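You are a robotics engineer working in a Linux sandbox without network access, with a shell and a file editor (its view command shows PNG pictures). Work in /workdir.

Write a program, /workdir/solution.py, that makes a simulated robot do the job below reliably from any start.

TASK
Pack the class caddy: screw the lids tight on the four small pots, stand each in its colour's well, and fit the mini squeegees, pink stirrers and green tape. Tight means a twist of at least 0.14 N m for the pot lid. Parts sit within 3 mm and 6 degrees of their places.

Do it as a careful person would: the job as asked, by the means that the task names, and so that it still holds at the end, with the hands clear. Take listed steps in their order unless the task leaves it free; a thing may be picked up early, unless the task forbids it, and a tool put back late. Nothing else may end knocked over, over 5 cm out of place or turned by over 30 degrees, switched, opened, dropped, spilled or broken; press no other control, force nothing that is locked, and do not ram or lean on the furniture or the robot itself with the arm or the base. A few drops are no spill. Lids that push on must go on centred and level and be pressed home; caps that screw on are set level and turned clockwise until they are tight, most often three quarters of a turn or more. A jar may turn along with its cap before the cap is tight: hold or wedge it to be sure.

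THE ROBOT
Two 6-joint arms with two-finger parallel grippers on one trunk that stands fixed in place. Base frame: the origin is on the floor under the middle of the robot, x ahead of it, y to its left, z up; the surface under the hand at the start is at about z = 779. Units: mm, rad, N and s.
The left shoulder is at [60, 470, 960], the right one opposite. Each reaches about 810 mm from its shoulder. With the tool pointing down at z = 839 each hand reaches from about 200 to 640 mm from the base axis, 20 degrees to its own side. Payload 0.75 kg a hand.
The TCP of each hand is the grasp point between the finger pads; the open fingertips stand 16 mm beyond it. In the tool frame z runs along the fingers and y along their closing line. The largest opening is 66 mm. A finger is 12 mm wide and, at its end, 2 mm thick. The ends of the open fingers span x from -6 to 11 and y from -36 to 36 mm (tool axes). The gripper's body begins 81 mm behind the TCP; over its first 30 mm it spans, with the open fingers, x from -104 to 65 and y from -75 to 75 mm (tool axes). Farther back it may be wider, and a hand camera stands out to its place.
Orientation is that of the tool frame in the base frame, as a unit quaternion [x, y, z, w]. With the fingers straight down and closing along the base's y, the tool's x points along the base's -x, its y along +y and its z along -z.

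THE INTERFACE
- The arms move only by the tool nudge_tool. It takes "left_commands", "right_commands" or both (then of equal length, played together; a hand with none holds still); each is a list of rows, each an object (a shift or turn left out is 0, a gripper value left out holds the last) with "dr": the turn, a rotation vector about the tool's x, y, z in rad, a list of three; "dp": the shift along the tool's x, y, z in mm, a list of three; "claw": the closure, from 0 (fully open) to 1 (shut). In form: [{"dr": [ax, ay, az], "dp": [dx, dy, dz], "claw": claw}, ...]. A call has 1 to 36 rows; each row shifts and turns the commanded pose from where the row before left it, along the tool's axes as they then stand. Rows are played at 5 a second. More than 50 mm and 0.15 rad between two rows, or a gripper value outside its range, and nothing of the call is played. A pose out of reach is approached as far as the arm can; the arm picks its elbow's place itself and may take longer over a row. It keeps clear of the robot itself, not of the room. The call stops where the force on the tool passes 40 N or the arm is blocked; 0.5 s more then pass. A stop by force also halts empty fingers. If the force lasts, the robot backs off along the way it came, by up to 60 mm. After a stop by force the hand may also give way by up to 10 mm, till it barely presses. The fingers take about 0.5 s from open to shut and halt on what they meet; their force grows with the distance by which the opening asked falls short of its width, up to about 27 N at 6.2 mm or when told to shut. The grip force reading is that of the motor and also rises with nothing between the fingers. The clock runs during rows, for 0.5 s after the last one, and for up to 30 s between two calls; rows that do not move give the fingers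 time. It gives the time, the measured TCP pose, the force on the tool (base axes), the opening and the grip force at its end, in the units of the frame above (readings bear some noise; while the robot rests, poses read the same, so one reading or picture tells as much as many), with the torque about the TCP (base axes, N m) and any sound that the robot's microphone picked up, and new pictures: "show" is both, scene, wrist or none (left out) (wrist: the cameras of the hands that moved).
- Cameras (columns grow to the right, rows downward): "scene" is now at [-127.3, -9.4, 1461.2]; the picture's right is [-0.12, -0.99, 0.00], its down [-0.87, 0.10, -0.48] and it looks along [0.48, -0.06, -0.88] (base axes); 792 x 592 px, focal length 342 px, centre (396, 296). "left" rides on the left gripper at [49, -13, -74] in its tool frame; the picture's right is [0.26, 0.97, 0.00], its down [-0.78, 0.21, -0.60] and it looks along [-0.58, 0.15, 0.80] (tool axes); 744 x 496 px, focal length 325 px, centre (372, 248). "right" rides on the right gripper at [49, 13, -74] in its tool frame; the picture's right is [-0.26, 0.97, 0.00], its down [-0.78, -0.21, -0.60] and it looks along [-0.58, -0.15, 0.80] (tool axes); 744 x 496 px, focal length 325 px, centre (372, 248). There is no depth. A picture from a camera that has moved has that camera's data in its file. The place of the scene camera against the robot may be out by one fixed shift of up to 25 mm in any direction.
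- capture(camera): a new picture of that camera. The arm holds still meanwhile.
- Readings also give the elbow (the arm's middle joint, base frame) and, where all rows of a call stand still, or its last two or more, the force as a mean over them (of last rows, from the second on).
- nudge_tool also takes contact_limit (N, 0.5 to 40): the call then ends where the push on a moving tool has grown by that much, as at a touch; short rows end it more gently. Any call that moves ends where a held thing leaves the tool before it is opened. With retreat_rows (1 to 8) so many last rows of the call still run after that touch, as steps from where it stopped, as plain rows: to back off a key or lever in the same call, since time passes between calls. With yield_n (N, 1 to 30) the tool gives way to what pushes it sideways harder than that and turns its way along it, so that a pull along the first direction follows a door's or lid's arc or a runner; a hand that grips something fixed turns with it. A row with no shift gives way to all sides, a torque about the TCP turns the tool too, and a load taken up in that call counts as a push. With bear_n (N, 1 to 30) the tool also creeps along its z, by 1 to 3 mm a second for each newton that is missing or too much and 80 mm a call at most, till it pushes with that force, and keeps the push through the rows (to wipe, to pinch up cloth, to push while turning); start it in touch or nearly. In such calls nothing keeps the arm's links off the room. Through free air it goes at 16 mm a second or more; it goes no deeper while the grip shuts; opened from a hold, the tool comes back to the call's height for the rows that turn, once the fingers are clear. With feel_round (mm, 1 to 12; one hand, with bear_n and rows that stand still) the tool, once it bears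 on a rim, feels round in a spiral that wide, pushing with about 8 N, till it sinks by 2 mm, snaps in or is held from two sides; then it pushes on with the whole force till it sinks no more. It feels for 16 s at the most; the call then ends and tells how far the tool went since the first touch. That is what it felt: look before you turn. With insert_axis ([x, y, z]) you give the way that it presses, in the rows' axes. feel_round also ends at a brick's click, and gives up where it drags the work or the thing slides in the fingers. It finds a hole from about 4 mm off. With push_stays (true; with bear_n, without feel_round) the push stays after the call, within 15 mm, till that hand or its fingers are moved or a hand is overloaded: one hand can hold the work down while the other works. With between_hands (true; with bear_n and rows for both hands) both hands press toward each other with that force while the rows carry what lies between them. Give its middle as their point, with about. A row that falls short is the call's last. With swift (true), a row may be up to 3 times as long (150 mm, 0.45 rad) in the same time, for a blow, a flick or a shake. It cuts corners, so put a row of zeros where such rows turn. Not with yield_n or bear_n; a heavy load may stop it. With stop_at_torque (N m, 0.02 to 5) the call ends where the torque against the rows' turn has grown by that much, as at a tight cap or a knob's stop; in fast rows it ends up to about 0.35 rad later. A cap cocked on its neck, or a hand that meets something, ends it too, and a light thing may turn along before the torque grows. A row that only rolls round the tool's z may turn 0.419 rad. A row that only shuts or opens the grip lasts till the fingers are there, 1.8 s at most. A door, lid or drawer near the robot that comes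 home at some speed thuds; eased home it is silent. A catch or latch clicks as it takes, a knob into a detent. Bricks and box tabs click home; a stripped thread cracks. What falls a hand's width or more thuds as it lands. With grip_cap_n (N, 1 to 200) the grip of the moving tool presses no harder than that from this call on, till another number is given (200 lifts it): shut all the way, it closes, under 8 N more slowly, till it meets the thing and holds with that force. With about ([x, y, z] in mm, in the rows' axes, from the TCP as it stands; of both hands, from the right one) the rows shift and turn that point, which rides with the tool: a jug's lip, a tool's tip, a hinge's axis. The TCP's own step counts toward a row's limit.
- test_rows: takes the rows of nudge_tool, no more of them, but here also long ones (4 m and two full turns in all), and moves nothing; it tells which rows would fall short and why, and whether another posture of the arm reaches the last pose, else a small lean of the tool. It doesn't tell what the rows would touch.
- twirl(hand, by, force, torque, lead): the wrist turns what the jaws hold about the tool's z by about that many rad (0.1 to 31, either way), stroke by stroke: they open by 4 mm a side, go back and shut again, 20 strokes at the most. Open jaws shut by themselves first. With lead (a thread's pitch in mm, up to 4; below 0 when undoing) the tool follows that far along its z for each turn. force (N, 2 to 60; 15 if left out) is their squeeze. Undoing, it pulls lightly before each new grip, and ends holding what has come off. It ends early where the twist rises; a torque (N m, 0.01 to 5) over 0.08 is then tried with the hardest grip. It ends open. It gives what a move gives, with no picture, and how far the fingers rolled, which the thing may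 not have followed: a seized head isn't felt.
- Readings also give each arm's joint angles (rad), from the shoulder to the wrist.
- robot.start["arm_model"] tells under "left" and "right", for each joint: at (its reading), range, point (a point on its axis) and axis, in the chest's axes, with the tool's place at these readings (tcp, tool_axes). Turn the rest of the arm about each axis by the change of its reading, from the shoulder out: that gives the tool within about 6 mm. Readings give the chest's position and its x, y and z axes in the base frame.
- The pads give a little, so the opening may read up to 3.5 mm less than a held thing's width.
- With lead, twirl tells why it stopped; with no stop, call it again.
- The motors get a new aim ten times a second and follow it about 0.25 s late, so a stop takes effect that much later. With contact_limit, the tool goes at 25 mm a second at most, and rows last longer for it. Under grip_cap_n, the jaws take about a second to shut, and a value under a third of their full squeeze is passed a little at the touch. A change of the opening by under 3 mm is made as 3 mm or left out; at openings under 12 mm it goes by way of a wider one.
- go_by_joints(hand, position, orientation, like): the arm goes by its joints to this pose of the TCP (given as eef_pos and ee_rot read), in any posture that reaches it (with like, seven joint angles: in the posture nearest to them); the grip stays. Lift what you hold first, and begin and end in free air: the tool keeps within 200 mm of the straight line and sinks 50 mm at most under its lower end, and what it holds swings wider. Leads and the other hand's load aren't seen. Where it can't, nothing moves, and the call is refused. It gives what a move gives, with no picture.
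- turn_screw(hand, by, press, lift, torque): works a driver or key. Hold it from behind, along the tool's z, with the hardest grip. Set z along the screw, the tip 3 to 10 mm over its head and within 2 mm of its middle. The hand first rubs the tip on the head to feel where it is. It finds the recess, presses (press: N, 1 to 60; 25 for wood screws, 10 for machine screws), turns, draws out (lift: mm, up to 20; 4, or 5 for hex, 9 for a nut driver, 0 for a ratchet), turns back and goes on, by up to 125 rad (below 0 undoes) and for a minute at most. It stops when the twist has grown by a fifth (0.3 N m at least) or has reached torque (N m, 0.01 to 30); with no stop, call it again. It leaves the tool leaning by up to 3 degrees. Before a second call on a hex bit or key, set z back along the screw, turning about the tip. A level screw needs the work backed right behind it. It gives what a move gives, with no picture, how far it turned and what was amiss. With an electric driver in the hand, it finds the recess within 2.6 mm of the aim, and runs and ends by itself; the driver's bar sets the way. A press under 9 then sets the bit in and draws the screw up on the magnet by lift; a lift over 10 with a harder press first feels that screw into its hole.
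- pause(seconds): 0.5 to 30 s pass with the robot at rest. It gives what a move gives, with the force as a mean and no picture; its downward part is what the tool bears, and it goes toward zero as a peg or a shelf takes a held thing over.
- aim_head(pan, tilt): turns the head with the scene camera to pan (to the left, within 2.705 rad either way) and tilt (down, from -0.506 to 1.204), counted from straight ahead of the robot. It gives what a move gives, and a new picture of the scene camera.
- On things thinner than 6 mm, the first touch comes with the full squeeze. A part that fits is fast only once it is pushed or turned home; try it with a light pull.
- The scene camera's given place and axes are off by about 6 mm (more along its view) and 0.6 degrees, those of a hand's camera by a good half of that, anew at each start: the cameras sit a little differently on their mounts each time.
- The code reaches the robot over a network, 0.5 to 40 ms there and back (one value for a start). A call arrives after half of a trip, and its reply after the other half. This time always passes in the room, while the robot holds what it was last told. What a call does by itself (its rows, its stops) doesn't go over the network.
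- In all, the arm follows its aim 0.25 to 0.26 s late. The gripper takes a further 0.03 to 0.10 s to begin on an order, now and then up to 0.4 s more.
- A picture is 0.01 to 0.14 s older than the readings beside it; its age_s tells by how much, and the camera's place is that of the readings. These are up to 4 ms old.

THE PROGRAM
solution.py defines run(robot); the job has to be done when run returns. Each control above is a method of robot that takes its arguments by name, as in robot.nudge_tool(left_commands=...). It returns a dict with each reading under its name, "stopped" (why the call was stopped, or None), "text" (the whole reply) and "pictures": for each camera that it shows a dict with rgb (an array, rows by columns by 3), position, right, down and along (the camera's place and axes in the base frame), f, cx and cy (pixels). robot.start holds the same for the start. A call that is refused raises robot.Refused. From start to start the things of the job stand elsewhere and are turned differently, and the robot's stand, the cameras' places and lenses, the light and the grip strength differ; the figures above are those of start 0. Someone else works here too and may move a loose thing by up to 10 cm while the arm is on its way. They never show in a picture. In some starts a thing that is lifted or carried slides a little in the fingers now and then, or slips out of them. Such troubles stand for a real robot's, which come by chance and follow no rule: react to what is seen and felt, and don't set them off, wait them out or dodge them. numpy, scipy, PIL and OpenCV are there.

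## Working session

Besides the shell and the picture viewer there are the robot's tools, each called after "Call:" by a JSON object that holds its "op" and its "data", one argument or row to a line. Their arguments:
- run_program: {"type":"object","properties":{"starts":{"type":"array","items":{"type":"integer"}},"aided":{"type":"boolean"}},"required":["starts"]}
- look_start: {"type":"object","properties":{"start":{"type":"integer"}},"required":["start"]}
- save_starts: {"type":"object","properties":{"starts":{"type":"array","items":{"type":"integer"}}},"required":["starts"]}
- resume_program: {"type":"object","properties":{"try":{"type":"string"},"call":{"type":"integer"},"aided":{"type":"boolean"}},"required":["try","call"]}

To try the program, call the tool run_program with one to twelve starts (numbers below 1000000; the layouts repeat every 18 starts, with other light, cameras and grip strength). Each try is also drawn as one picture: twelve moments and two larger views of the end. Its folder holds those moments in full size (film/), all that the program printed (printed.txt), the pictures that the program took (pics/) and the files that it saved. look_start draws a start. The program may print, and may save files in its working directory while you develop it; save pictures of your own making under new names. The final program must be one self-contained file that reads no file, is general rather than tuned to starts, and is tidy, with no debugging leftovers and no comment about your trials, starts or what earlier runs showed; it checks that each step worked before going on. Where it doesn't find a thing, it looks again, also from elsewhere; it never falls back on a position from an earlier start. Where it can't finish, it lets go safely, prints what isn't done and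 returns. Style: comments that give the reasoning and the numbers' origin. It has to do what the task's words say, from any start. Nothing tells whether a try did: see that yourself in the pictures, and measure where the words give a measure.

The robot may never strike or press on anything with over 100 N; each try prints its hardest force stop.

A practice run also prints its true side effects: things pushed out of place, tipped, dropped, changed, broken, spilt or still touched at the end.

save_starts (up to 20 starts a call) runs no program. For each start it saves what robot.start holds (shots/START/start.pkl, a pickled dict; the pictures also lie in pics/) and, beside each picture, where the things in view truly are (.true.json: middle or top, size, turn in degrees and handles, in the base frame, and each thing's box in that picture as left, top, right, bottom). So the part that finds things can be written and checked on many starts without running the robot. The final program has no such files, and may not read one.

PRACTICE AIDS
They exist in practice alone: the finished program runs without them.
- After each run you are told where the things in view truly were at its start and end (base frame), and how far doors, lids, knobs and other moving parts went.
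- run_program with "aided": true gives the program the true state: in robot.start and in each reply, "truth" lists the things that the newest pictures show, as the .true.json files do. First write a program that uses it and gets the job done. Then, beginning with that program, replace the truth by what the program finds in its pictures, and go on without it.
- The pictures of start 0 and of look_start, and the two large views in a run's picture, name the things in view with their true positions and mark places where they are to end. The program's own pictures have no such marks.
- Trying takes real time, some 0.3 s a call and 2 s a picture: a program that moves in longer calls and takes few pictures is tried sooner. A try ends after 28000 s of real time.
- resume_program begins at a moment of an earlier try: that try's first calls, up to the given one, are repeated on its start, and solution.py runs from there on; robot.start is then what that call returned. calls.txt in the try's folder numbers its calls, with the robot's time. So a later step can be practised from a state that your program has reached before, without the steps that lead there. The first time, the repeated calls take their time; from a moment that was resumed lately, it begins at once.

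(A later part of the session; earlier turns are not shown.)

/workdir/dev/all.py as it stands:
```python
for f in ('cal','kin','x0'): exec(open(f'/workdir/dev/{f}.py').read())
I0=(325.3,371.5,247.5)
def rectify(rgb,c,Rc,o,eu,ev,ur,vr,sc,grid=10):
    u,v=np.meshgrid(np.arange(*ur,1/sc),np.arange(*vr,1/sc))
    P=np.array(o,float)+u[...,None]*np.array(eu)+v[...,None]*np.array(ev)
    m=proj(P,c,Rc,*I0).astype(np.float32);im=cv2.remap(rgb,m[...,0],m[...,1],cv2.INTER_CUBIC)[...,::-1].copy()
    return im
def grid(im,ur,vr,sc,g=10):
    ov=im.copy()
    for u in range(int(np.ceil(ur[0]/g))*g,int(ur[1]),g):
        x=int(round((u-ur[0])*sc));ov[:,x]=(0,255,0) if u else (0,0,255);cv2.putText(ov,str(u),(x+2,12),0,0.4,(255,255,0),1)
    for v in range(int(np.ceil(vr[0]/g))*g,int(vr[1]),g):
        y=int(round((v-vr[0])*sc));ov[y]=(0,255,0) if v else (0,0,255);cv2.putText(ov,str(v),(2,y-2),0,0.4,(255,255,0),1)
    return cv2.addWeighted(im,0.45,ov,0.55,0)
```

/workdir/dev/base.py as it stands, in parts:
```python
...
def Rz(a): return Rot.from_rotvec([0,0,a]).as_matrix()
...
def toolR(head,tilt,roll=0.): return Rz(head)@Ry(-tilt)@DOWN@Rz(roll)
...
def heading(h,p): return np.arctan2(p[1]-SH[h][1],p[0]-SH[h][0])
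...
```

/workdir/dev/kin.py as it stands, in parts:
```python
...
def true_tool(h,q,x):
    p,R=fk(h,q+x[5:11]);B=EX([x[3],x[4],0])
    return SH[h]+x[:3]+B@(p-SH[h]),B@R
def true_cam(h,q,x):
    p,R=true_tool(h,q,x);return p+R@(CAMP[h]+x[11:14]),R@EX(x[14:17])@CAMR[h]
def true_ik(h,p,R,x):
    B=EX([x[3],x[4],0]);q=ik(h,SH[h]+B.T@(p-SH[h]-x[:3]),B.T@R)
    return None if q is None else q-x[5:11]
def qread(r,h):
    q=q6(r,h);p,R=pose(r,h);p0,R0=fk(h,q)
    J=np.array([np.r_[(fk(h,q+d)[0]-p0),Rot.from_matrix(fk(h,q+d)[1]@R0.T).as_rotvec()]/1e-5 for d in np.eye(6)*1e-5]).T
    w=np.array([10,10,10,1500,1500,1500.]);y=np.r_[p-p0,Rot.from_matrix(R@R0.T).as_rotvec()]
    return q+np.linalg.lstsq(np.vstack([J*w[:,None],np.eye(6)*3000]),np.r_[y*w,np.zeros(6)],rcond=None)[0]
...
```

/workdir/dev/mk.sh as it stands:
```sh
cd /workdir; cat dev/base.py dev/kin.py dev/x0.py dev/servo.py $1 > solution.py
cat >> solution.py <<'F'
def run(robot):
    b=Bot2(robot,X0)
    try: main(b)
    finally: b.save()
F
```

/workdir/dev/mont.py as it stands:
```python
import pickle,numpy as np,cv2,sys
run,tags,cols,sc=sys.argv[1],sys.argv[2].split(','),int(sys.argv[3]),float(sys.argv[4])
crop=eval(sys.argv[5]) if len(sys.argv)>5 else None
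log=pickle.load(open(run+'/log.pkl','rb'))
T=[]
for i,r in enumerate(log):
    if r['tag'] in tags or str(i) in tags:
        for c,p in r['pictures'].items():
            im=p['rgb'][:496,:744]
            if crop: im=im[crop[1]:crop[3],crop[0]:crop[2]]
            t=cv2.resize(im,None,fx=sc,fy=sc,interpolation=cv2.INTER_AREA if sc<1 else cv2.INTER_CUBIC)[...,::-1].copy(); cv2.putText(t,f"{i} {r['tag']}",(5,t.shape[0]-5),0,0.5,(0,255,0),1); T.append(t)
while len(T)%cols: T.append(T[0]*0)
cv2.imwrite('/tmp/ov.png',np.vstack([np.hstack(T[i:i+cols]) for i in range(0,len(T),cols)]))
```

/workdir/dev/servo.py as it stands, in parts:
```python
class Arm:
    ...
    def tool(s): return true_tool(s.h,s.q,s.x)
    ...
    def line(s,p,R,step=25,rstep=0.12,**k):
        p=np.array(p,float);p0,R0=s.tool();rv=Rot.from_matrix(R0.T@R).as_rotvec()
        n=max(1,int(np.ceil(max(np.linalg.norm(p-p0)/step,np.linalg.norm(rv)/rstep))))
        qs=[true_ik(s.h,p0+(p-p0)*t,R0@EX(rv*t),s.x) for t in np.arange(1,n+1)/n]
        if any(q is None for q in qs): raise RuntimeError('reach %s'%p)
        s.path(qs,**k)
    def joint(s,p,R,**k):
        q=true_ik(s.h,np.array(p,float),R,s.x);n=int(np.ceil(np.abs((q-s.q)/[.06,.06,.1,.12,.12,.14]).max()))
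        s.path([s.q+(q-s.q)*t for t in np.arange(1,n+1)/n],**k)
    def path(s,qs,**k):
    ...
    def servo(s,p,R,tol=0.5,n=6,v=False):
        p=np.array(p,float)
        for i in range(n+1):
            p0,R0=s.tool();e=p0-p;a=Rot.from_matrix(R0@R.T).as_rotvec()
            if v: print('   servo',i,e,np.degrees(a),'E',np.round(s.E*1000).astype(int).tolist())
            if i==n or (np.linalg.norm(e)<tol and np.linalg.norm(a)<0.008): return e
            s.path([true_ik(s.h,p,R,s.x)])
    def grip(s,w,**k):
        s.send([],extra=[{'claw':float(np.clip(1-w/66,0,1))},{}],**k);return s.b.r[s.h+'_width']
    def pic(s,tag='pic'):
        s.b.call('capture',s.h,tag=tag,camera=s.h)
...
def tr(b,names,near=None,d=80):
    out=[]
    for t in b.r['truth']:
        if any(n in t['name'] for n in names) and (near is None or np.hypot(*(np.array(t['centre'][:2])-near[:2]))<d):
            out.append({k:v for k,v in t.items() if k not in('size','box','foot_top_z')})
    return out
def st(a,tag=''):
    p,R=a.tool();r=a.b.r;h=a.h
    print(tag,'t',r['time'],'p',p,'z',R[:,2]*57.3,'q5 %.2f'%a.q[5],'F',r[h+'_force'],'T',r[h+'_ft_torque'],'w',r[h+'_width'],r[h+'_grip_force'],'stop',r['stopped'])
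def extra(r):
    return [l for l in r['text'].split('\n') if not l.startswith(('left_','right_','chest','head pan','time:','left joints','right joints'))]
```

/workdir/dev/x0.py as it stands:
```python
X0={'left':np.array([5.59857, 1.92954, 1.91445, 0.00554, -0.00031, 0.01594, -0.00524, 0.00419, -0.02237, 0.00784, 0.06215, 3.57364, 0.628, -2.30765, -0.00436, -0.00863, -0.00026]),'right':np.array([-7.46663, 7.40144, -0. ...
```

```bash
cd /workdir && cat $(ls -d runs/* | tail -1)/printed.txt | sed "s/  */ /g; s/'name': //g; s/'centre': //g" | head -42
```

```text
[-0.45 1.28 -1.41]
at lid t 14.8 p [281.05 90.41 798.09] z [ -0.08 0.46 -57.3 ] q5 -0.04 F [-3.2, 5.5, 1.9] T [-0.2, -0.11, 0.0] w 66.0 0.1 stop None
gripped t 16.4 p [280.95 90.56 797.35] z [ -0.13 0.54 -57.3 ] q5 -0.04 F [-3.7, 7.3, 3.3] T [-0.23, -0.02, 0.05] w 44.1 27.0 stop None
[{'pot lid', [280.0, 90.0, 785.0], 'yaw': -164.0, 'tilt': 0}] []
lifted t 17.8 p [281.85 88.86 858.33] z [ 0.14 -0.3 -57.3 ] q5 -0.05 F [0.3, -1.3, -7.1] T [-0.17, -0.28, -0.07] w 44.1 26.7 stop None
[{'pot lid', [281.0, 88.0, 846.0], 'yaw': -164.0, 'tilt': 1}]
in hand [-0.24 -1.16 12.33]
[-0.73 -0.4 0.18]
above t 30.2 p [278.23 166.04 839.51] z [ 0.15 0.11 -57.3 ] q5 2.75 F [-4.7, 8.2, 1.4] T [0.15, 0.25, 0.09] w 44.1 27.4 stop None
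[{'pot lid', [278.0, 164.0, 827.0], 'yaw': 2.0, 'tilt': 1}]
[0.08 0.06 0.02]
above t 33.1 p [280.3 169.1 835.35] z [ -0.07 0.11 -57.3 ] q5 2.75 F [-0.6, 0.4, -6.9] T [-0.28, -0.07, 0.02] w 44.1 26.7 stop None
[{'pot lid', [280.0, 167.0, 823.0], 'yaw': 3.0, 'tilt': 1}]
down t 34.5 p [280.14 169.63 828.57] z [ 0. 0.07 -57.3 ] q5 2.75 F [1.4, -2.6, 3.2] T [0.17, 0.18, 0.02] w 44.1 26.9 stop None
[{'red paste pot', [279.0, 167.0, 797.0], 'yaw': 170.0, 'tilt': 0}, {'pot lid', [279.0, 167.0, 816.0], 'yaw': 2.0, 'tilt': 0}]
press t 35.5 p [279.8 169.91 828.09] z [ 0.07 0.12 -57.3 ] q5 2.75 F [-0.9, 1.1, 11.0] T [-0.3, -0.12, -0.09] w 44.1 27.0 stop None
[{'red paste pot', [279.0, 168.0, 797.0], 'yaw': 170.0, 'tilt': 0}, {'pot lid', [279.0, 168.0, 816.0], 'yaw': 2.0, 'tilt': 0}] []
turn t 44.7 p [279.71 172.23 825.81] z [ -0.25 0.54 -57.3 ] q5 -2.85 F [1.6, -2.0, 7.9] T [0.06, 0.07, 0.09] w 44.1 27.0 stop None
[{'red paste pot', [280.0, 171.0, 797.0], 'yaw': 158.0, 'tilt': 1}, {'pot lid', [280.0, 170.0, 814.0], 'yaw': 42.0, 'tilt': 1}] []
regrip t 56.9 p [278.71 171.43 825.87] z [ -0.19 0.57 -57.3 ] q5 2.75 F [-0.1, -0.2, 0.3] T [-0.11, -0.05, 0.04] w 44.7 27.0 stop None
[{'red paste pot', [278.0, 170.0, 797.0], 'yaw': 158.0, 'tilt': 0}, {'pot lid', [278.0, 170.0, 813.0], 'yaw': 42.0, 'tilt': 0}] []
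1 dq5 8 [2.3, -4.2, 22.9] [0.15, -0.01, 0.04] [([278.0, 170.0, 797.0], 157.0), ([278.0, 170.0, 813.0], 32.0)] []
2 dq5 6 [0.4, -1.2, 21.9] [0.04, -0.12, 0.04] [([278.0, 170.0, 797.0], 157.0), ([278.0, 170.0, 813.0], 22.0)] []
3 dq5 15 [-0.3, -0.4, 22.0] [0.01, -0.1, 0.06] [([278.0, 170.0, 797.0], 157.0), ([278.0, 170.0, 813.0], 12.0)] []
4 dq5 12 [1.3, 0.1, 20.2] [-0.18, -0.21, 0.1] [([278.0, 170.0, 797.0], 156.0), ([278.0, 170.0, 813.0], 1.0)] []
5 dq5 5 [-0.4, 0.1, 20.4] [-0.18, -0.29, 0.02] [([278.0, 170.0, 797.0], 156.0), ([278.0, 170.0, 813.0], -10.0)] []
6 dq5 11 [-1.7, 2.4, 19.9] [-0.35, -0.33, 0.04] [([278.0, 170.0, 797.0], 156.0), ([278.0, 170.0, 813.0], -20.0)] []
7 dq5 6 [-0.7, 0.4, 20.4] [-0.18, -0.26, 0.03] [([278.0, 170.0, 797.0], 156.0), ([278.0, 170.0, 813.0], -30.0)] []
8 dq5 9 [-1.7, 1.9, 19.5] [-0.4, -0.27, 0.09] [([278.0, 170.0, 797.0], 156.0), ([278.0, 170.0, 813.0], -40.0)] []
9 dq5 6 [-0.7, 0.7, 20.4] [-0.23, -0.23, -0.03] [([278.0, 171.0, 797.0], 156.0), ([278.0, 171.0, 813.0], -51.0)] []
10 dq5 5 [-0.5, 0.3, 18.0] [-0.27, -0.26, 0.02] [([278.0, 171.0, 797.0], 156.0), ([278.0, 171.0, 812.0], -61.0)] []
11 dq5 7 [3.6, -4.0, 20.9] [0.13, 0.27, 0.08] [([278.0, 171.0, 797.0], 156.0), ([278.0, 171.0, 812.0], -71.0)] []
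12 dq5 21 [1.8, -3.7, 20.5] [0.0, 0.24, 0.16] [([277.0, 171.0, 797.0], 155.0), ([277.0, 171.0, 812.0], -81.0)] []
13 dq5 19 [1.9, -2.8, 22.2] [0.28, 0.17, 0.17] [([277.0, 171.0, 797.0], 150.0), ([277.0, 171.0, 812.0], -91.0)] []
14 dq5 20 [1.7, -2.8, 22.1] [0.23, 0.17, 0.17] [([277.0, 171.0, 797.0], 142.0), ([277.0, 171.0, 812.0], -101.0)] []
15 dq5 16 [0.0, -0.7, 22.9] [0.23, 0.08, 0.17] [([277.0, 172.0, 797.0], 132.0), ([277.0, 172.0, 812.0], -112.0)] []
16 dq5 24 [-0.6, 0.8, 21.9] [0.12, 0.06, 0.23] [([278.0, 172.0, 797.0], 122.0), ([278.0, 172.0, 812.0], -122.0)] []
17 dq5 22 [2.1, -2.4, 22.2] [0.25, 0.13, 0.17] [([278.0, 172.0, 797.0], 112.0), ([278.0, 172.0, 812.0], -132.0)] []
18 dq5 24 [2.1, -3.2, 22.8] [0.26, 0.14, 0.16] [([278.0, 172.0, 797.0], 102.0), ([278.0, 172.0, 812.0], -142.0)] []
19 dq5 24 [1.8, -2.8, 22.8] [0.32, 0.13, 0.15] [([278.0, 172.0, 797.0], 91.0), ([278.0, 172.0, 812.0], -152.0)] []
20 dq5 23 [1.4, -0.3, 20.2] [0.14, 0.0, 0.17] [([278.0, 173.0, 797.0], 81.0), ([278.0, 173.0, 812.0], -163.0)] []
21 dq5 25 [-0.3, 2.1, 19.8] [-0.03, -0.12, 0.19] [([278.0, 174.0, 797.0], 71.0), ([278.0, 174.0, 812.0], -173.0)] []
```

```bash
cd /workdir && cat > /tmp/e5.py <<'F'
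KP=np.array([150,230,230,60,100,20.])
CY=np.radians(-97);CO=np.array([438,44,0.])
def cad(u,v,z): return CO+Rz(CY)@np.array([u,v,z])
def main(b):
    L,R=b.arm['left'],b.arm['right']
    L.joint([330,400,1050],toolR(heading('left',[330,400]),0))
    s=np.array([390,-249,826.]);Rg=toolR(np.radians(-10),0.2);off=np.array([3,0,6.])
    p=np.array([390,-249,853.])-Rg@off
    R.joint(p+[0,0,80],Rg);R.grip(30);R.servo(p+[0,0,35],Rg,n=3)
    R.line(p+[0,0,3],Rg,step=8);print(R.servo(p,Rg,n=4,tol=0.8));st(R,'at')
    R.grip(0,show='wrist');st(R,'gripped');print(tr(b,['stirrer'],s,30),extra(b.r))
    pt,Rt=R.tool();tip=Rt.T@(np.array([390,-249,784.])-pt)
    R.line(p+[0,0,70],Rg,step=8,show='wrist');st(R,'lifted');print(tr(b,['stirrer'],s,30),extra(b.r))
    Rp=toolR(np.radians(-7),0.2)
    q=cad(103,38,802)-Rp@tip
    R.line(q+[0,0,60],Rp);R.servo(q+[0,0,15],Rp,n=3);R.pic('stir')
    tgt=cad(103,38,820);Rl=toolR(np.radians(-45),0.9);pl=tgt-Rl[:,2]*60+[0,0,40]
    L.joint(pl+[0,0,50],Rl);L.line(pl,Rl);L.pic('stir');print(tr(b,['stirrer'],tgt,30))
    for du,dv in((0,2.5),(0,1.5),(0,-1.5),(2,0),(0,0)):
        q=cad(103+du,38+dv,802)-Rp@tip
        print('offset',du,dv,R.servo(q+[0,0,3],Rp,n=8,tol=0.5));
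        for k in range(4):
            R.path([true_ik('right',q+[0,0,-3*k],Rp,R.x)]);pt,Rt=R.tool();print('  tip',Rz(-CY)@(pt+Rt@tip-CO),b.r['right_force'])
        L.pic('ins');print(tr(b,['stirrer','caddy'],tgt,130))
        if (du,dv)!=(0,0): R.line(q+[0,0,8],Rp,step=5)
    R.grip(30);R.pic('rel');print(tr(b,['stirrer'],tgt,30),extra(b.r));pt,Rt=R.tool();R.line(pt+[0,0,60],Rt);L.pic('rel');print(tr(b,['stirrer'],tgt,30))
    s=np.array([400,-193,810.]);Rg=toolR(np.radians(-10),0.);
    p=np.array([400,-193,828.])-Rg@np.array([3,0,10])
    R.line(p+[0,0,110],Rg);R.grip(48);R.servo(p+[0,0,25],Rg,n=3)
    R.line(p+[0,0,3],Rg,step=8);print(R.servo(p,Rg,n=4,tol=0.8));st(R,'at')
    R.grip(0,show='wrist');st(R,'gripped');print(tr(b,['squee'],s,30),extra(b.r))
    R.line(p+[0,0,70],Rg,step=8,show='wrist');st(R,'lifted');print(tr(b,['squee'],s,30),extra(b.r))
    L.line(pl+[0,60,100],Rl)
    R.line([350,-60,900],toolR(np.radians(-10),0));R.pic('sq')
    Rl=toolR(np.radians(-80),0.9);pl=np.array([340,30,880.]);L.line(pl+[0,50,50],Rl);L.line(pl,Rl);L.pic('sq');print(tr(b,['squee'],[350,-60],30))
F
sh dev/mk.sh /tmp/e5.py
```

```text
(no output)
```

Call:
{"op": "run_program", "data": {
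  "starts": [0],
  "aided": true
}}

```text
start 0: the program ran to its end; ended at 150 s after 114 calls; force stops 27, the hardest at 71 N; side effects: none; picture: runs/014_start0/film.png
truly, at the start (base frame, mm): class caddy middle [438.0, 44.0, 800.0], turned -97.0 degrees; red paste pot middle [280.0, 167.0, 797.0], turned 171.0 degrees; yellow paste pot middle [415.0, 285.0, 797.0], turned -96.0 degrees; white paste pot middle [312.0, 288.0, 797.0], turned -155.0 degrees; blue paste pot middle [489.0, 253.0, 797.0], turned -1.0 degrees; mini squeegee middle [400.0, -193.0, 810.0], turned -100.0 degrees; paddle stirrer middle [390.0, -249.0, 826.0], turned -100.0 degrees; mini squeegee middle [449.0, -202.0, 810.0], turned -100.0 degrees; paddle stirrer middle [439.0, -258.0, 826.0], turned -100.0 degrees; green tape roll middle [266.0, -225.0, 786.0], turned -122.0 degrees; pot lid middle [281.0, 90.0, 785.0], turned -164.0 degrees; pot lid middle [219.0, -5.0, 785.0], turned -126.0 degrees; pot lid middle [235.0, 234.0, 785.0], turned 173.0 degrees; pot lid middle [279.0, -95.0, 785.0], turned -61.0 degrees; drying block middle [421.0, -221.0, 793.0], turned -100.0 degrees; backing sheet middle [672.0, 110.0, 779.0], its own corners [[522.0, 340.0, 779.0], [522.0, -120.0, 779.0], [822.0, -120.0, 779.0], [822.0, 340.0, 779.0]], 100% lying open
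truly, at the end (base frame, mm): class caddy middle [439.0, 56.0, 800.0], turned -99.0 degrees; red paste pot middle [280.0, 167.0, 797.0], turned 171.0 degrees; white paste pot middle [312.0, 288.0, 797.0], turned -155.0 degrees; blue paste pot middle [489.0, 253.0, 797.0], turned -1.0 degrees; mini squeegee middle [400.0, -194.0, 810.0], turned -100.0 degrees; paddle stirrer middle [411.0, -97.0, 781.0], turned -100.0 degrees; mini squeegee middle [449.0, -203.0, 810.0], turned -100.0 degrees; paddle stirrer middle [439.0, -259.0, 826.0], turned -100.0 degrees; green tape roll middle [266.0, -225.0, 786.0], turned -122.0 degrees; pot lid middle [281.0, 90.0, 785.0], turned -164.0 degrees; pot lid middle [219.0, -5.0, 785.0], turned -126.0 degrees; pot lid middle [235.0, 234.0, 785.0], turned 173.0 degrees; pot lid middle [275.0, -99.0, 785.0], turned -58.0 degrees; drying block middle [420.0, -222.0, 793.0], turned -100.0 degrees; backing sheet middle [672.0, 110.0, 779.0], its own corners [[522.0, 340.0, 779.0], [522.0, -120.0, 779.0], [822.0, -120.0, 779.0], [822.0, 340.0, 779.0]], 100% lying open
ose is now the measured one
STOP stopped in row 4 (right hand): the force on the tool passed its limit at 54 N (the readings are from after the stop); the commanded pose is now the measured one
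STOP stopped in row 3 (right hand): the force on the tool passed its limit at 49 N (the readings are from after the stop); the commanded pose is now the measured one
STOP stopped in row 9 (right hand): the force on the tool passed its limit at 40 N (the readings are from after the stop) (hand on the other arm); the commanded pose is now the measured one
offset 0 0 [-116.16    4.49  -27.84]
STOP stopped in row 4 (right hand): the force on the tool passed its limit at 71 N (the readings are from after the stop); the commanded pose is now the measured one
  tip [131.65 -52.59 729.7 ] [5.1, 5.6, -1.0]
STOP stopped in row 3 (right hand): the force on the tool passed its limit at 45 N (the readings are from after the stop); the commanded pose is now the measured one
  tip [129.32 -40.58 728.43] [3.7, 4.5, 0.5]
STOP stopped in row 3 (right hand): the force on the tool passed its limit at 44 N (the readings are from after the stop); the commanded pose is now the measured one
  tip [126.32 -28.2  727.54] [-1.3, -0.2, 0.1]
STOP stopped in row 3 (right hand): the force on the tool passed its limit at 52 N (the readings are from after the stop); the commanded pose is now the measured one
  tip [123.19 -14.08 727.11] [9.0, 8.0, 1.2]
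[{'name': 'class caddy', 'centre': [439.0, 56.0, 800.0], 'yaw': -99.0, 'tilt': 0}, {'name': 'paddle stirrer', 'centre': [410.0, -97.0, 807.0], 'yaw': -100.0, 'tilt': 81}]
[] ['stops so far: 30, the hardest at 71 N']
[]
[-384.29 -235.45  257.3 ]
at t 138.6 p [  18.66 -428.97 1095.3 ] z [-15.9  -11.68 -53.8 ] q5 1.30 F [1.5, 3.3, 4.7] T [0.24, -0.15, -0.09] w 48.3 0.1 stop None
gripped t 139.7 p [  17.51 -430.04 1094.71] z [-16.   -11.78 -53.74] q5 1.30 F [1.2, 0.9, 4.8] T [-0.06, 0.04, 0.05] w 0.0 21.3 stop None
[{'name': 'mini squeegee', 'centre': [400.0, -194.0, 810.0], 'yaw': -100.0, 'tilt': 0}] ['stops so far: 30, the hardest at 71 N']
lifted t 142.6 p [  17.98 -434.97 1097.05] z [-15.14  -9.29 -54.48] q5 1.25 F [-2.2, -2.1, -7.3] T [0.01, 0.05, 0.0] w 0.0 20.9 stop None
[{'name': 'mini squeegee', 'centre': [400.0, -194.0, 810.0], 'yaw': -100.0, 'tilt': 0}] ['right hand out of reach, approached as far as the arm can: row 1 (row 1: joint 5 at its end (1 is at the shoulder); short by 4.0 mm and 0.0 rad)', 'stops so far: 30, the hardest at 71 N']
[]
```

```bash
cd /workdir && R=$(ls -d runs/* | tail -1); cat $R/printed.txt | sed "s/  */ /g; s/'name': //g; s/'centre': //g" | head -30; python3 dev/mont.py $R stir,sq,rel 2 1
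```

```text
[ 0.19 0.16 -0.67]
at t 11.7 p [ 391.92 -249.14 858.8 ] z [ 11.12 -1.93 -56.18] q5 0.88 F [0.4, 1.5, 4.8] T [-0.14, 0.31, -0.11] w 30.0 0.1 stop None
gripped t 12.8 p [ 392.26 -249.36 858.73] z [ 11.24 -2. -56.15] q5 0.89 F [-0.7, -0.1, 4.0] T [0.05, 0.1, -0.01] w 15.0 27.0 stop None
[{'paddle stirrer', [390.0, -249.0, 827.0], 'yaw': -101.0, 'tilt': 1}] []
lifted t 15.4 p [ 391. -250.45 927.19] z [ 11.21 -2.01 -56.16] q5 0.84 F [0.2, 0.5, -7.2] T [0.1, -0.31, 0.06] w 15.0 26.9 stop None
[{'paddle stirrer', [389.0, -250.0, 895.0], 'yaw': -101.0, 'tilt': 1}] []
STOP stopped in row 3 (left hand): the arm was blocked (hand on the other arm); the commanded pose is now the measured one
[]
offset 0 2.5 [ 17.39 -34.45 -12.47]
 tip [136.74 60.64 792.66] [20.4, -0.5, -1.1]
 tip [136.77 60.53 792.87] [20.1, -0.8, -0.3]
 tip [136.74 60.35 792.92] [19.1, -1.3, -0.6]
 tip [136.67 60.09 792.96] [18.2, -1.5, -1.4]
[{'class caddy', [438.0, 44.0, 800.0], 'yaw': -97.0, 'tilt': 0}, {'paddle stirrer', [481.0, -97.0, 834.0], 'yaw': -104.0, 'tilt': 2}]
offset 0 1.5 [-4.08 -5.44 29.04]
 tip [115.2 19.46 829.06] [24.8, 5.4, 11.0]
 tip [102.31 40.45 845.92] [-10.5, -31.8, -8.8]
 tip [ 91.8 33.33 833.55] [22.4, 1.7, 10.4]
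 tip [102.93 39.8 848.97] [-3.6, -23.5, -2.9]
[{'class caddy', [438.0, 44.0, 800.0], 'yaw': -97.0, 'tilt': 0}, {'paddle stirrer', [464.0, -61.0, 885.0], 'yaw': -100.0, 'tilt': 8}]
STOP stopped in row 3 (right hand): the arm was blocked (hand on the other arm); the commanded pose is now the measured one
STOP stopped in row 5 (right hand): the arm was blocked (hand on the other arm); the commanded pose is now the measured one
STOP stopped in row 3 (right hand): the force on the tool passed its limit at 71 N (the readings are from after the stop) (hand on the other arm); the commanded pose is now the measured one
STOP stopped in row 3 (right hand): the force on the tool passed its limit at 40 N (the readings are from after the stop); the commanded pose is now the measured one
STOP stopped in row 5 (right hand): the force on the tool passed its limit at 44 N (the readings are from after the stop); the commanded pose is now the measured one
STOP stopped in row 3 (right hand): the force on the tool passed its limit at 46 N (the readings are from after the stop); the commanded pose is now the measured one
STOP stopped in row 3 (right hand): the force on the tool passed its limit at 58 N (the readings are from after the stop); the commanded pose is now the measured one
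offset 0 -1.5 [-81.91 -15.87 -79.43]
STOP stopped in row 3 (right hand): the force on the tool passed its limit at 54 N (the readings are from after the stop); the commanded pose is now the measured one
 tip [ 99.7 -32.03 731.09] [3.2, 3.7, 0.5]
```

View /tmp/ov.png

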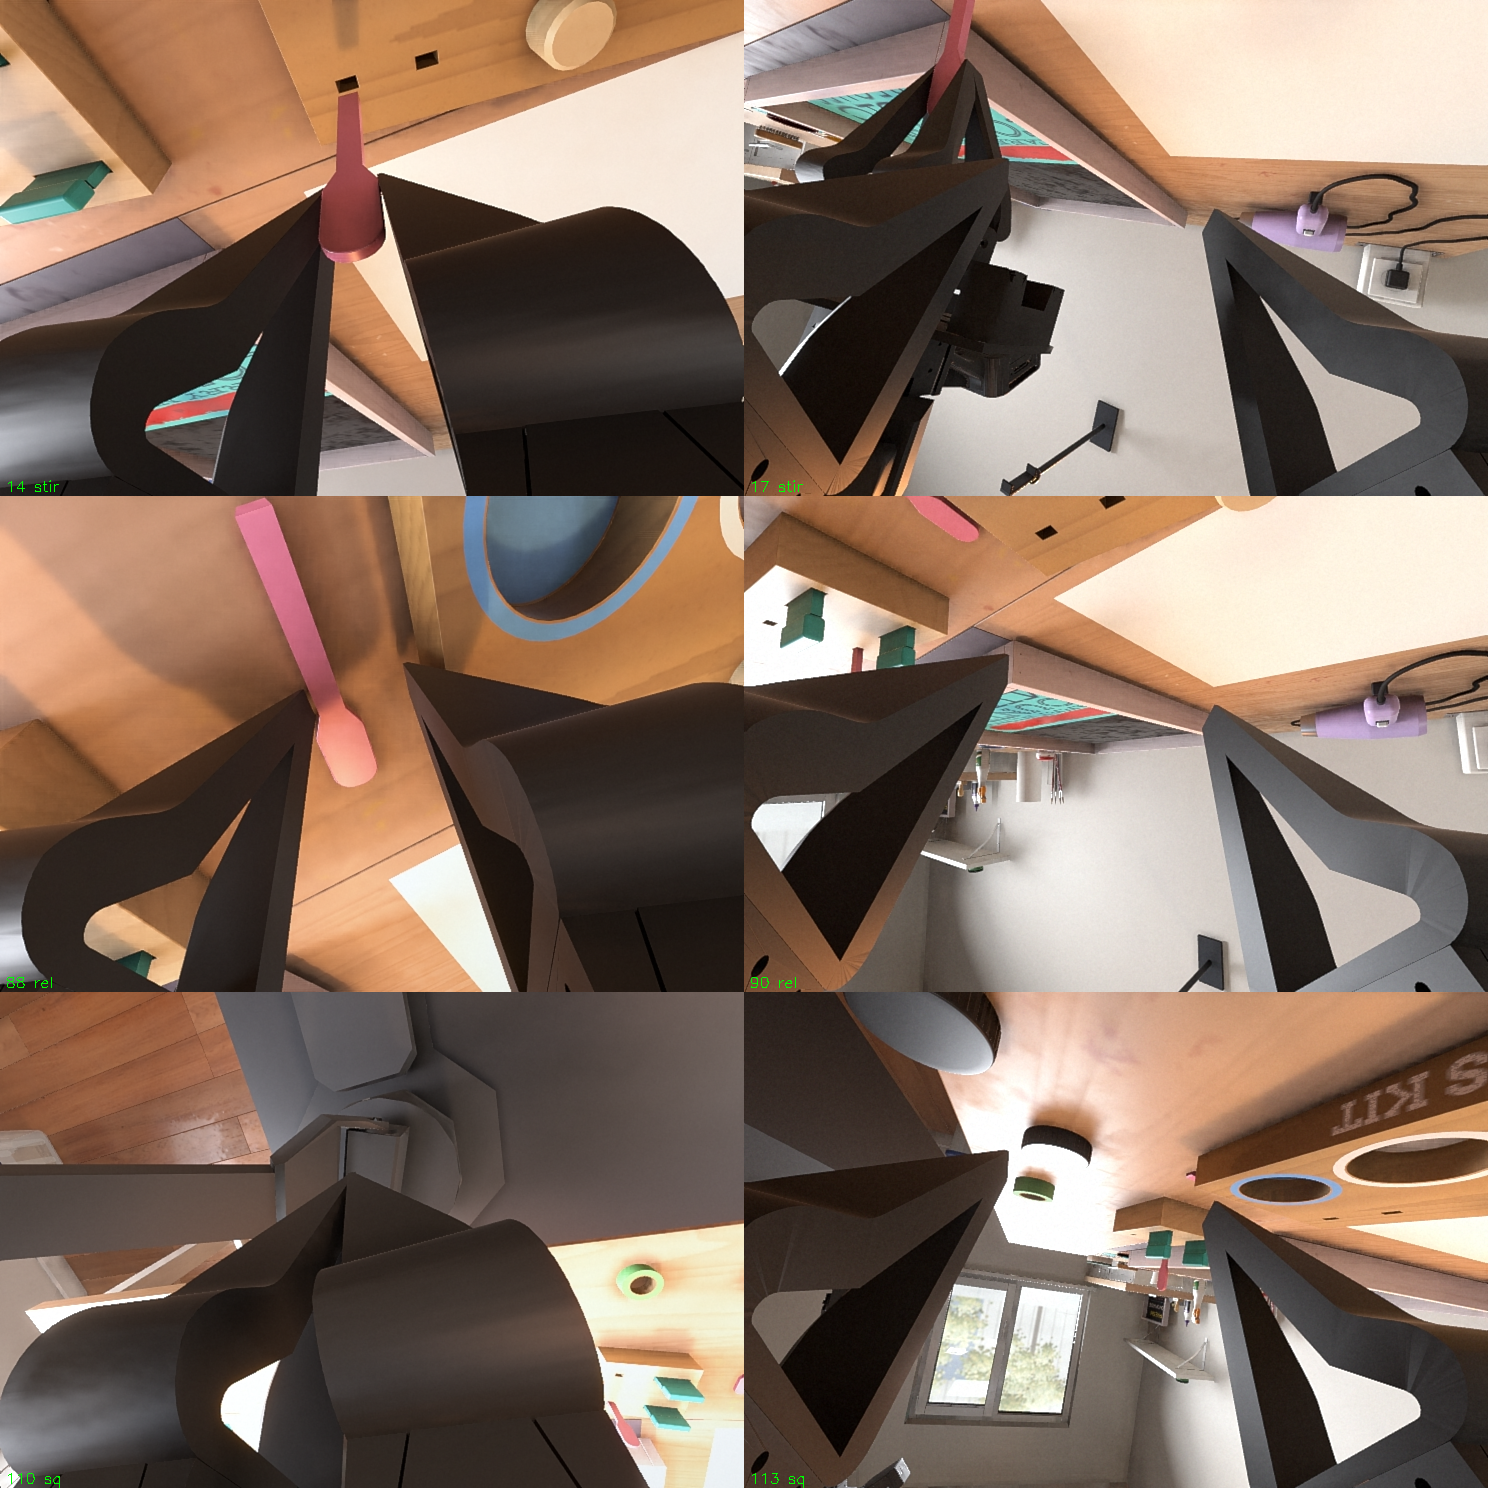

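```bash
cd /workdir && cat > /tmp/v.py <<'F'
exec(open('/workdir/dev/all.py').read())
log=pickle.load(open('/workdir/runs/014_start0/log.pkl','rb'))
r=log[88];rgb=r['pictures']['right']['rgb'];c,Rc=true_cam('right',qread(r,'right'),X0['right'])
print(c,true_tool('right',qread(r,'right'),X0['right']))
a=np.radians(-10);eu=[np.cos(a),np.sin(a),0];ev=[-np.sin(a),np.cos(a),0]
im=grid(rectify(rgb,c,Rc,[411,-97,783+2],eu,ev,(-55,55),(-20,20),13),(-55,55),(-20,20),13,5)
z=cv2.resize(rgb[0:120,190:340],None,fx=5,fy=5,interpolation=cv2.INTER_CUBIC)[...,::-1]
z2=cv2.resize(log[14]['pictures']['right']['rgb'][40:160,290:426],None,fx=5,fy=5,interpolation=cv2.INTER_CUBIC)[...,::-1]
cv2.imwrite('/tmp/a.png',np.vstack([im,np.hstack([z,z2])]))
F
python3 /tmp/v.py
```

```text
[372.26 -87.47 871.64] (array([419.5 , -93.56, 800.8 ]), array([[-0.98,  0.16,  0.07],
       [ 0.17,  0.95,  0.24],
       [-0.03,  0.25, -0.97]]))
```

View /tmp/a.png

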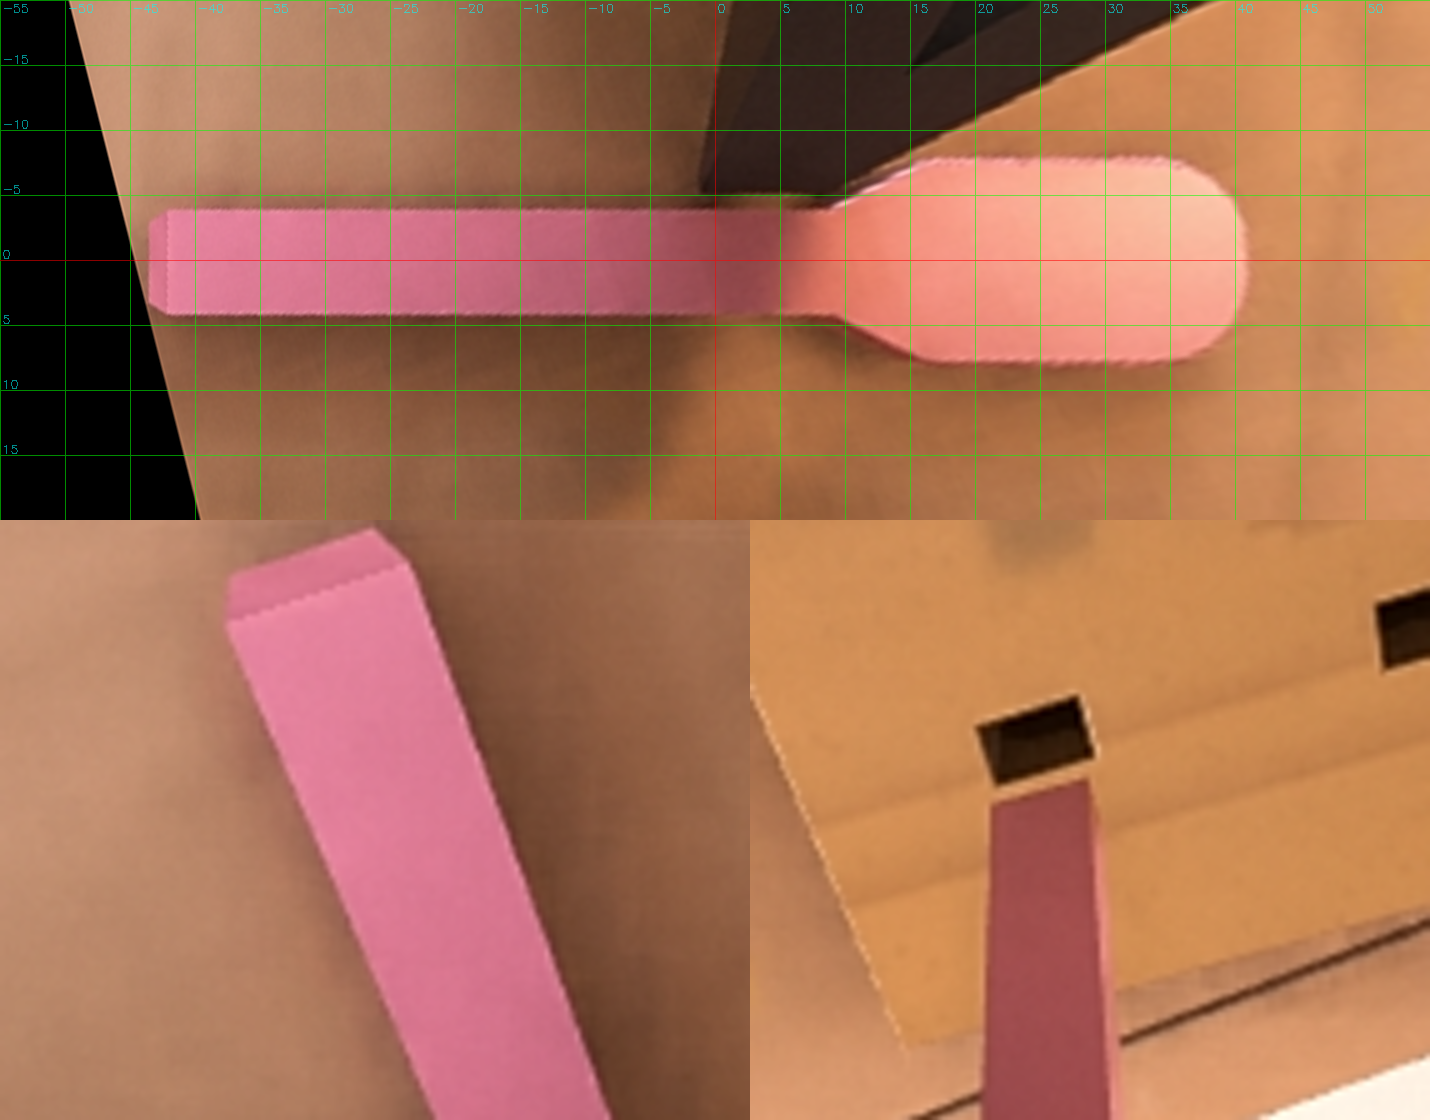

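```bash
cd /workdir && python3 dev/mont.py runs/006_start0 lid,pot,tape,block 3 0.7 && python3 -c "
import cv2;print(cv2.imread('/tmp/ov.png').shape)"
```

```text
(2776, 1563, 3)
```

View /tmp/ov.png

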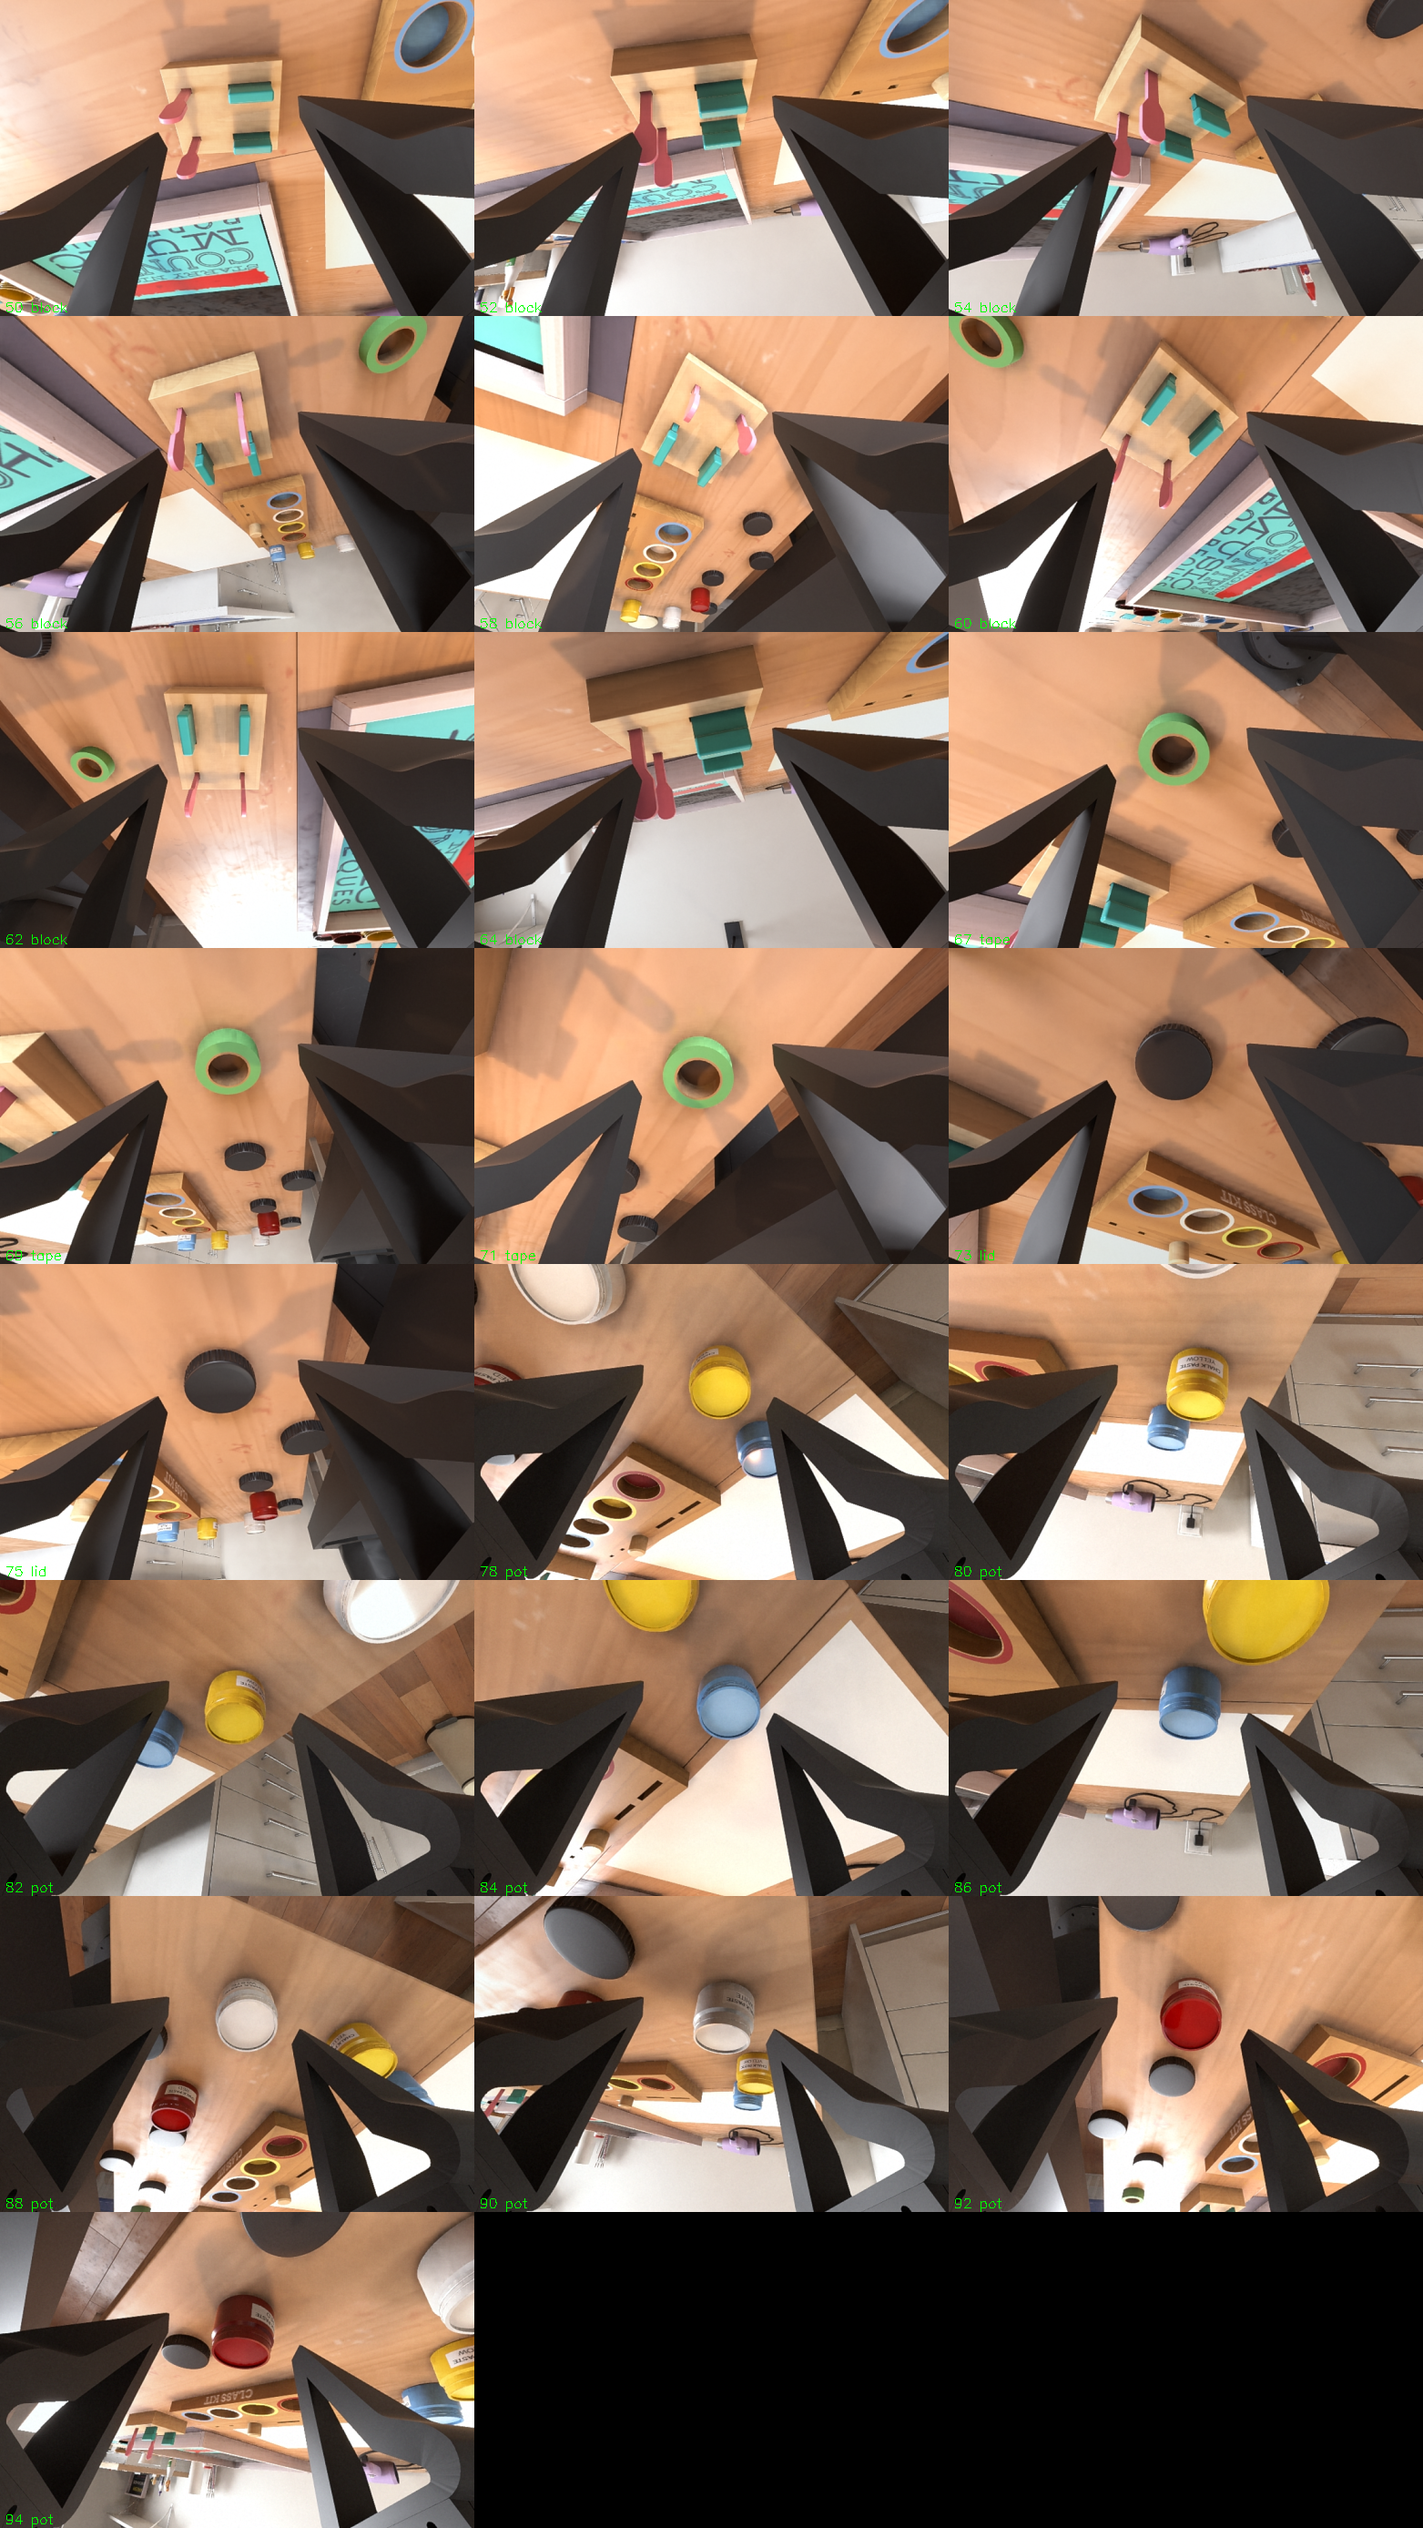

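Call:
{"op": "save_starts", "data": {
  "starts": [18,19,37,100,257,1003,5008,77777,123456,900001]
}}

```text
shots/18: start.pkl, pics/000_scene.true.json, pics/000_right.true.json, pics/000_left.true.json
shots/19: start.pkl, pics/000_scene.true.json, pics/000_right.true.json, pics/000_left.true.json
shots/37: start.pkl, pics/000_scene.true.json, pics/000_right.true.json, pics/000_left.true.json
shots/100: start.pkl, pics/000_scene.true.json, pics/000_right.true.json, pics/000_left.true.json
shots/257: start.pkl, pics/000_scene.true.json, pics/000_right.true.json, pics/000_left.true.json
shots/1003: start.pkl, pics/000_scene.true.json, pics/000_right.true.json, pics/000_left.true.json
shots/5008: start.pkl, pics/000_scene.true.json, pics/000_right.true.json, pics/000_left.true.json
shots/77777: start.pkl, pics/000_scene.true.json, pics/000_right.true.json, pics/000_left.true.json
shots/123456: start.pkl, pics/000_scene.true.json, pics/000_right.true.json, pics/000_left.true.json
shots/900001: start.pkl, pics/000_scene.true.json, pics/000_right.true.json, pics/000_left.true.json
```

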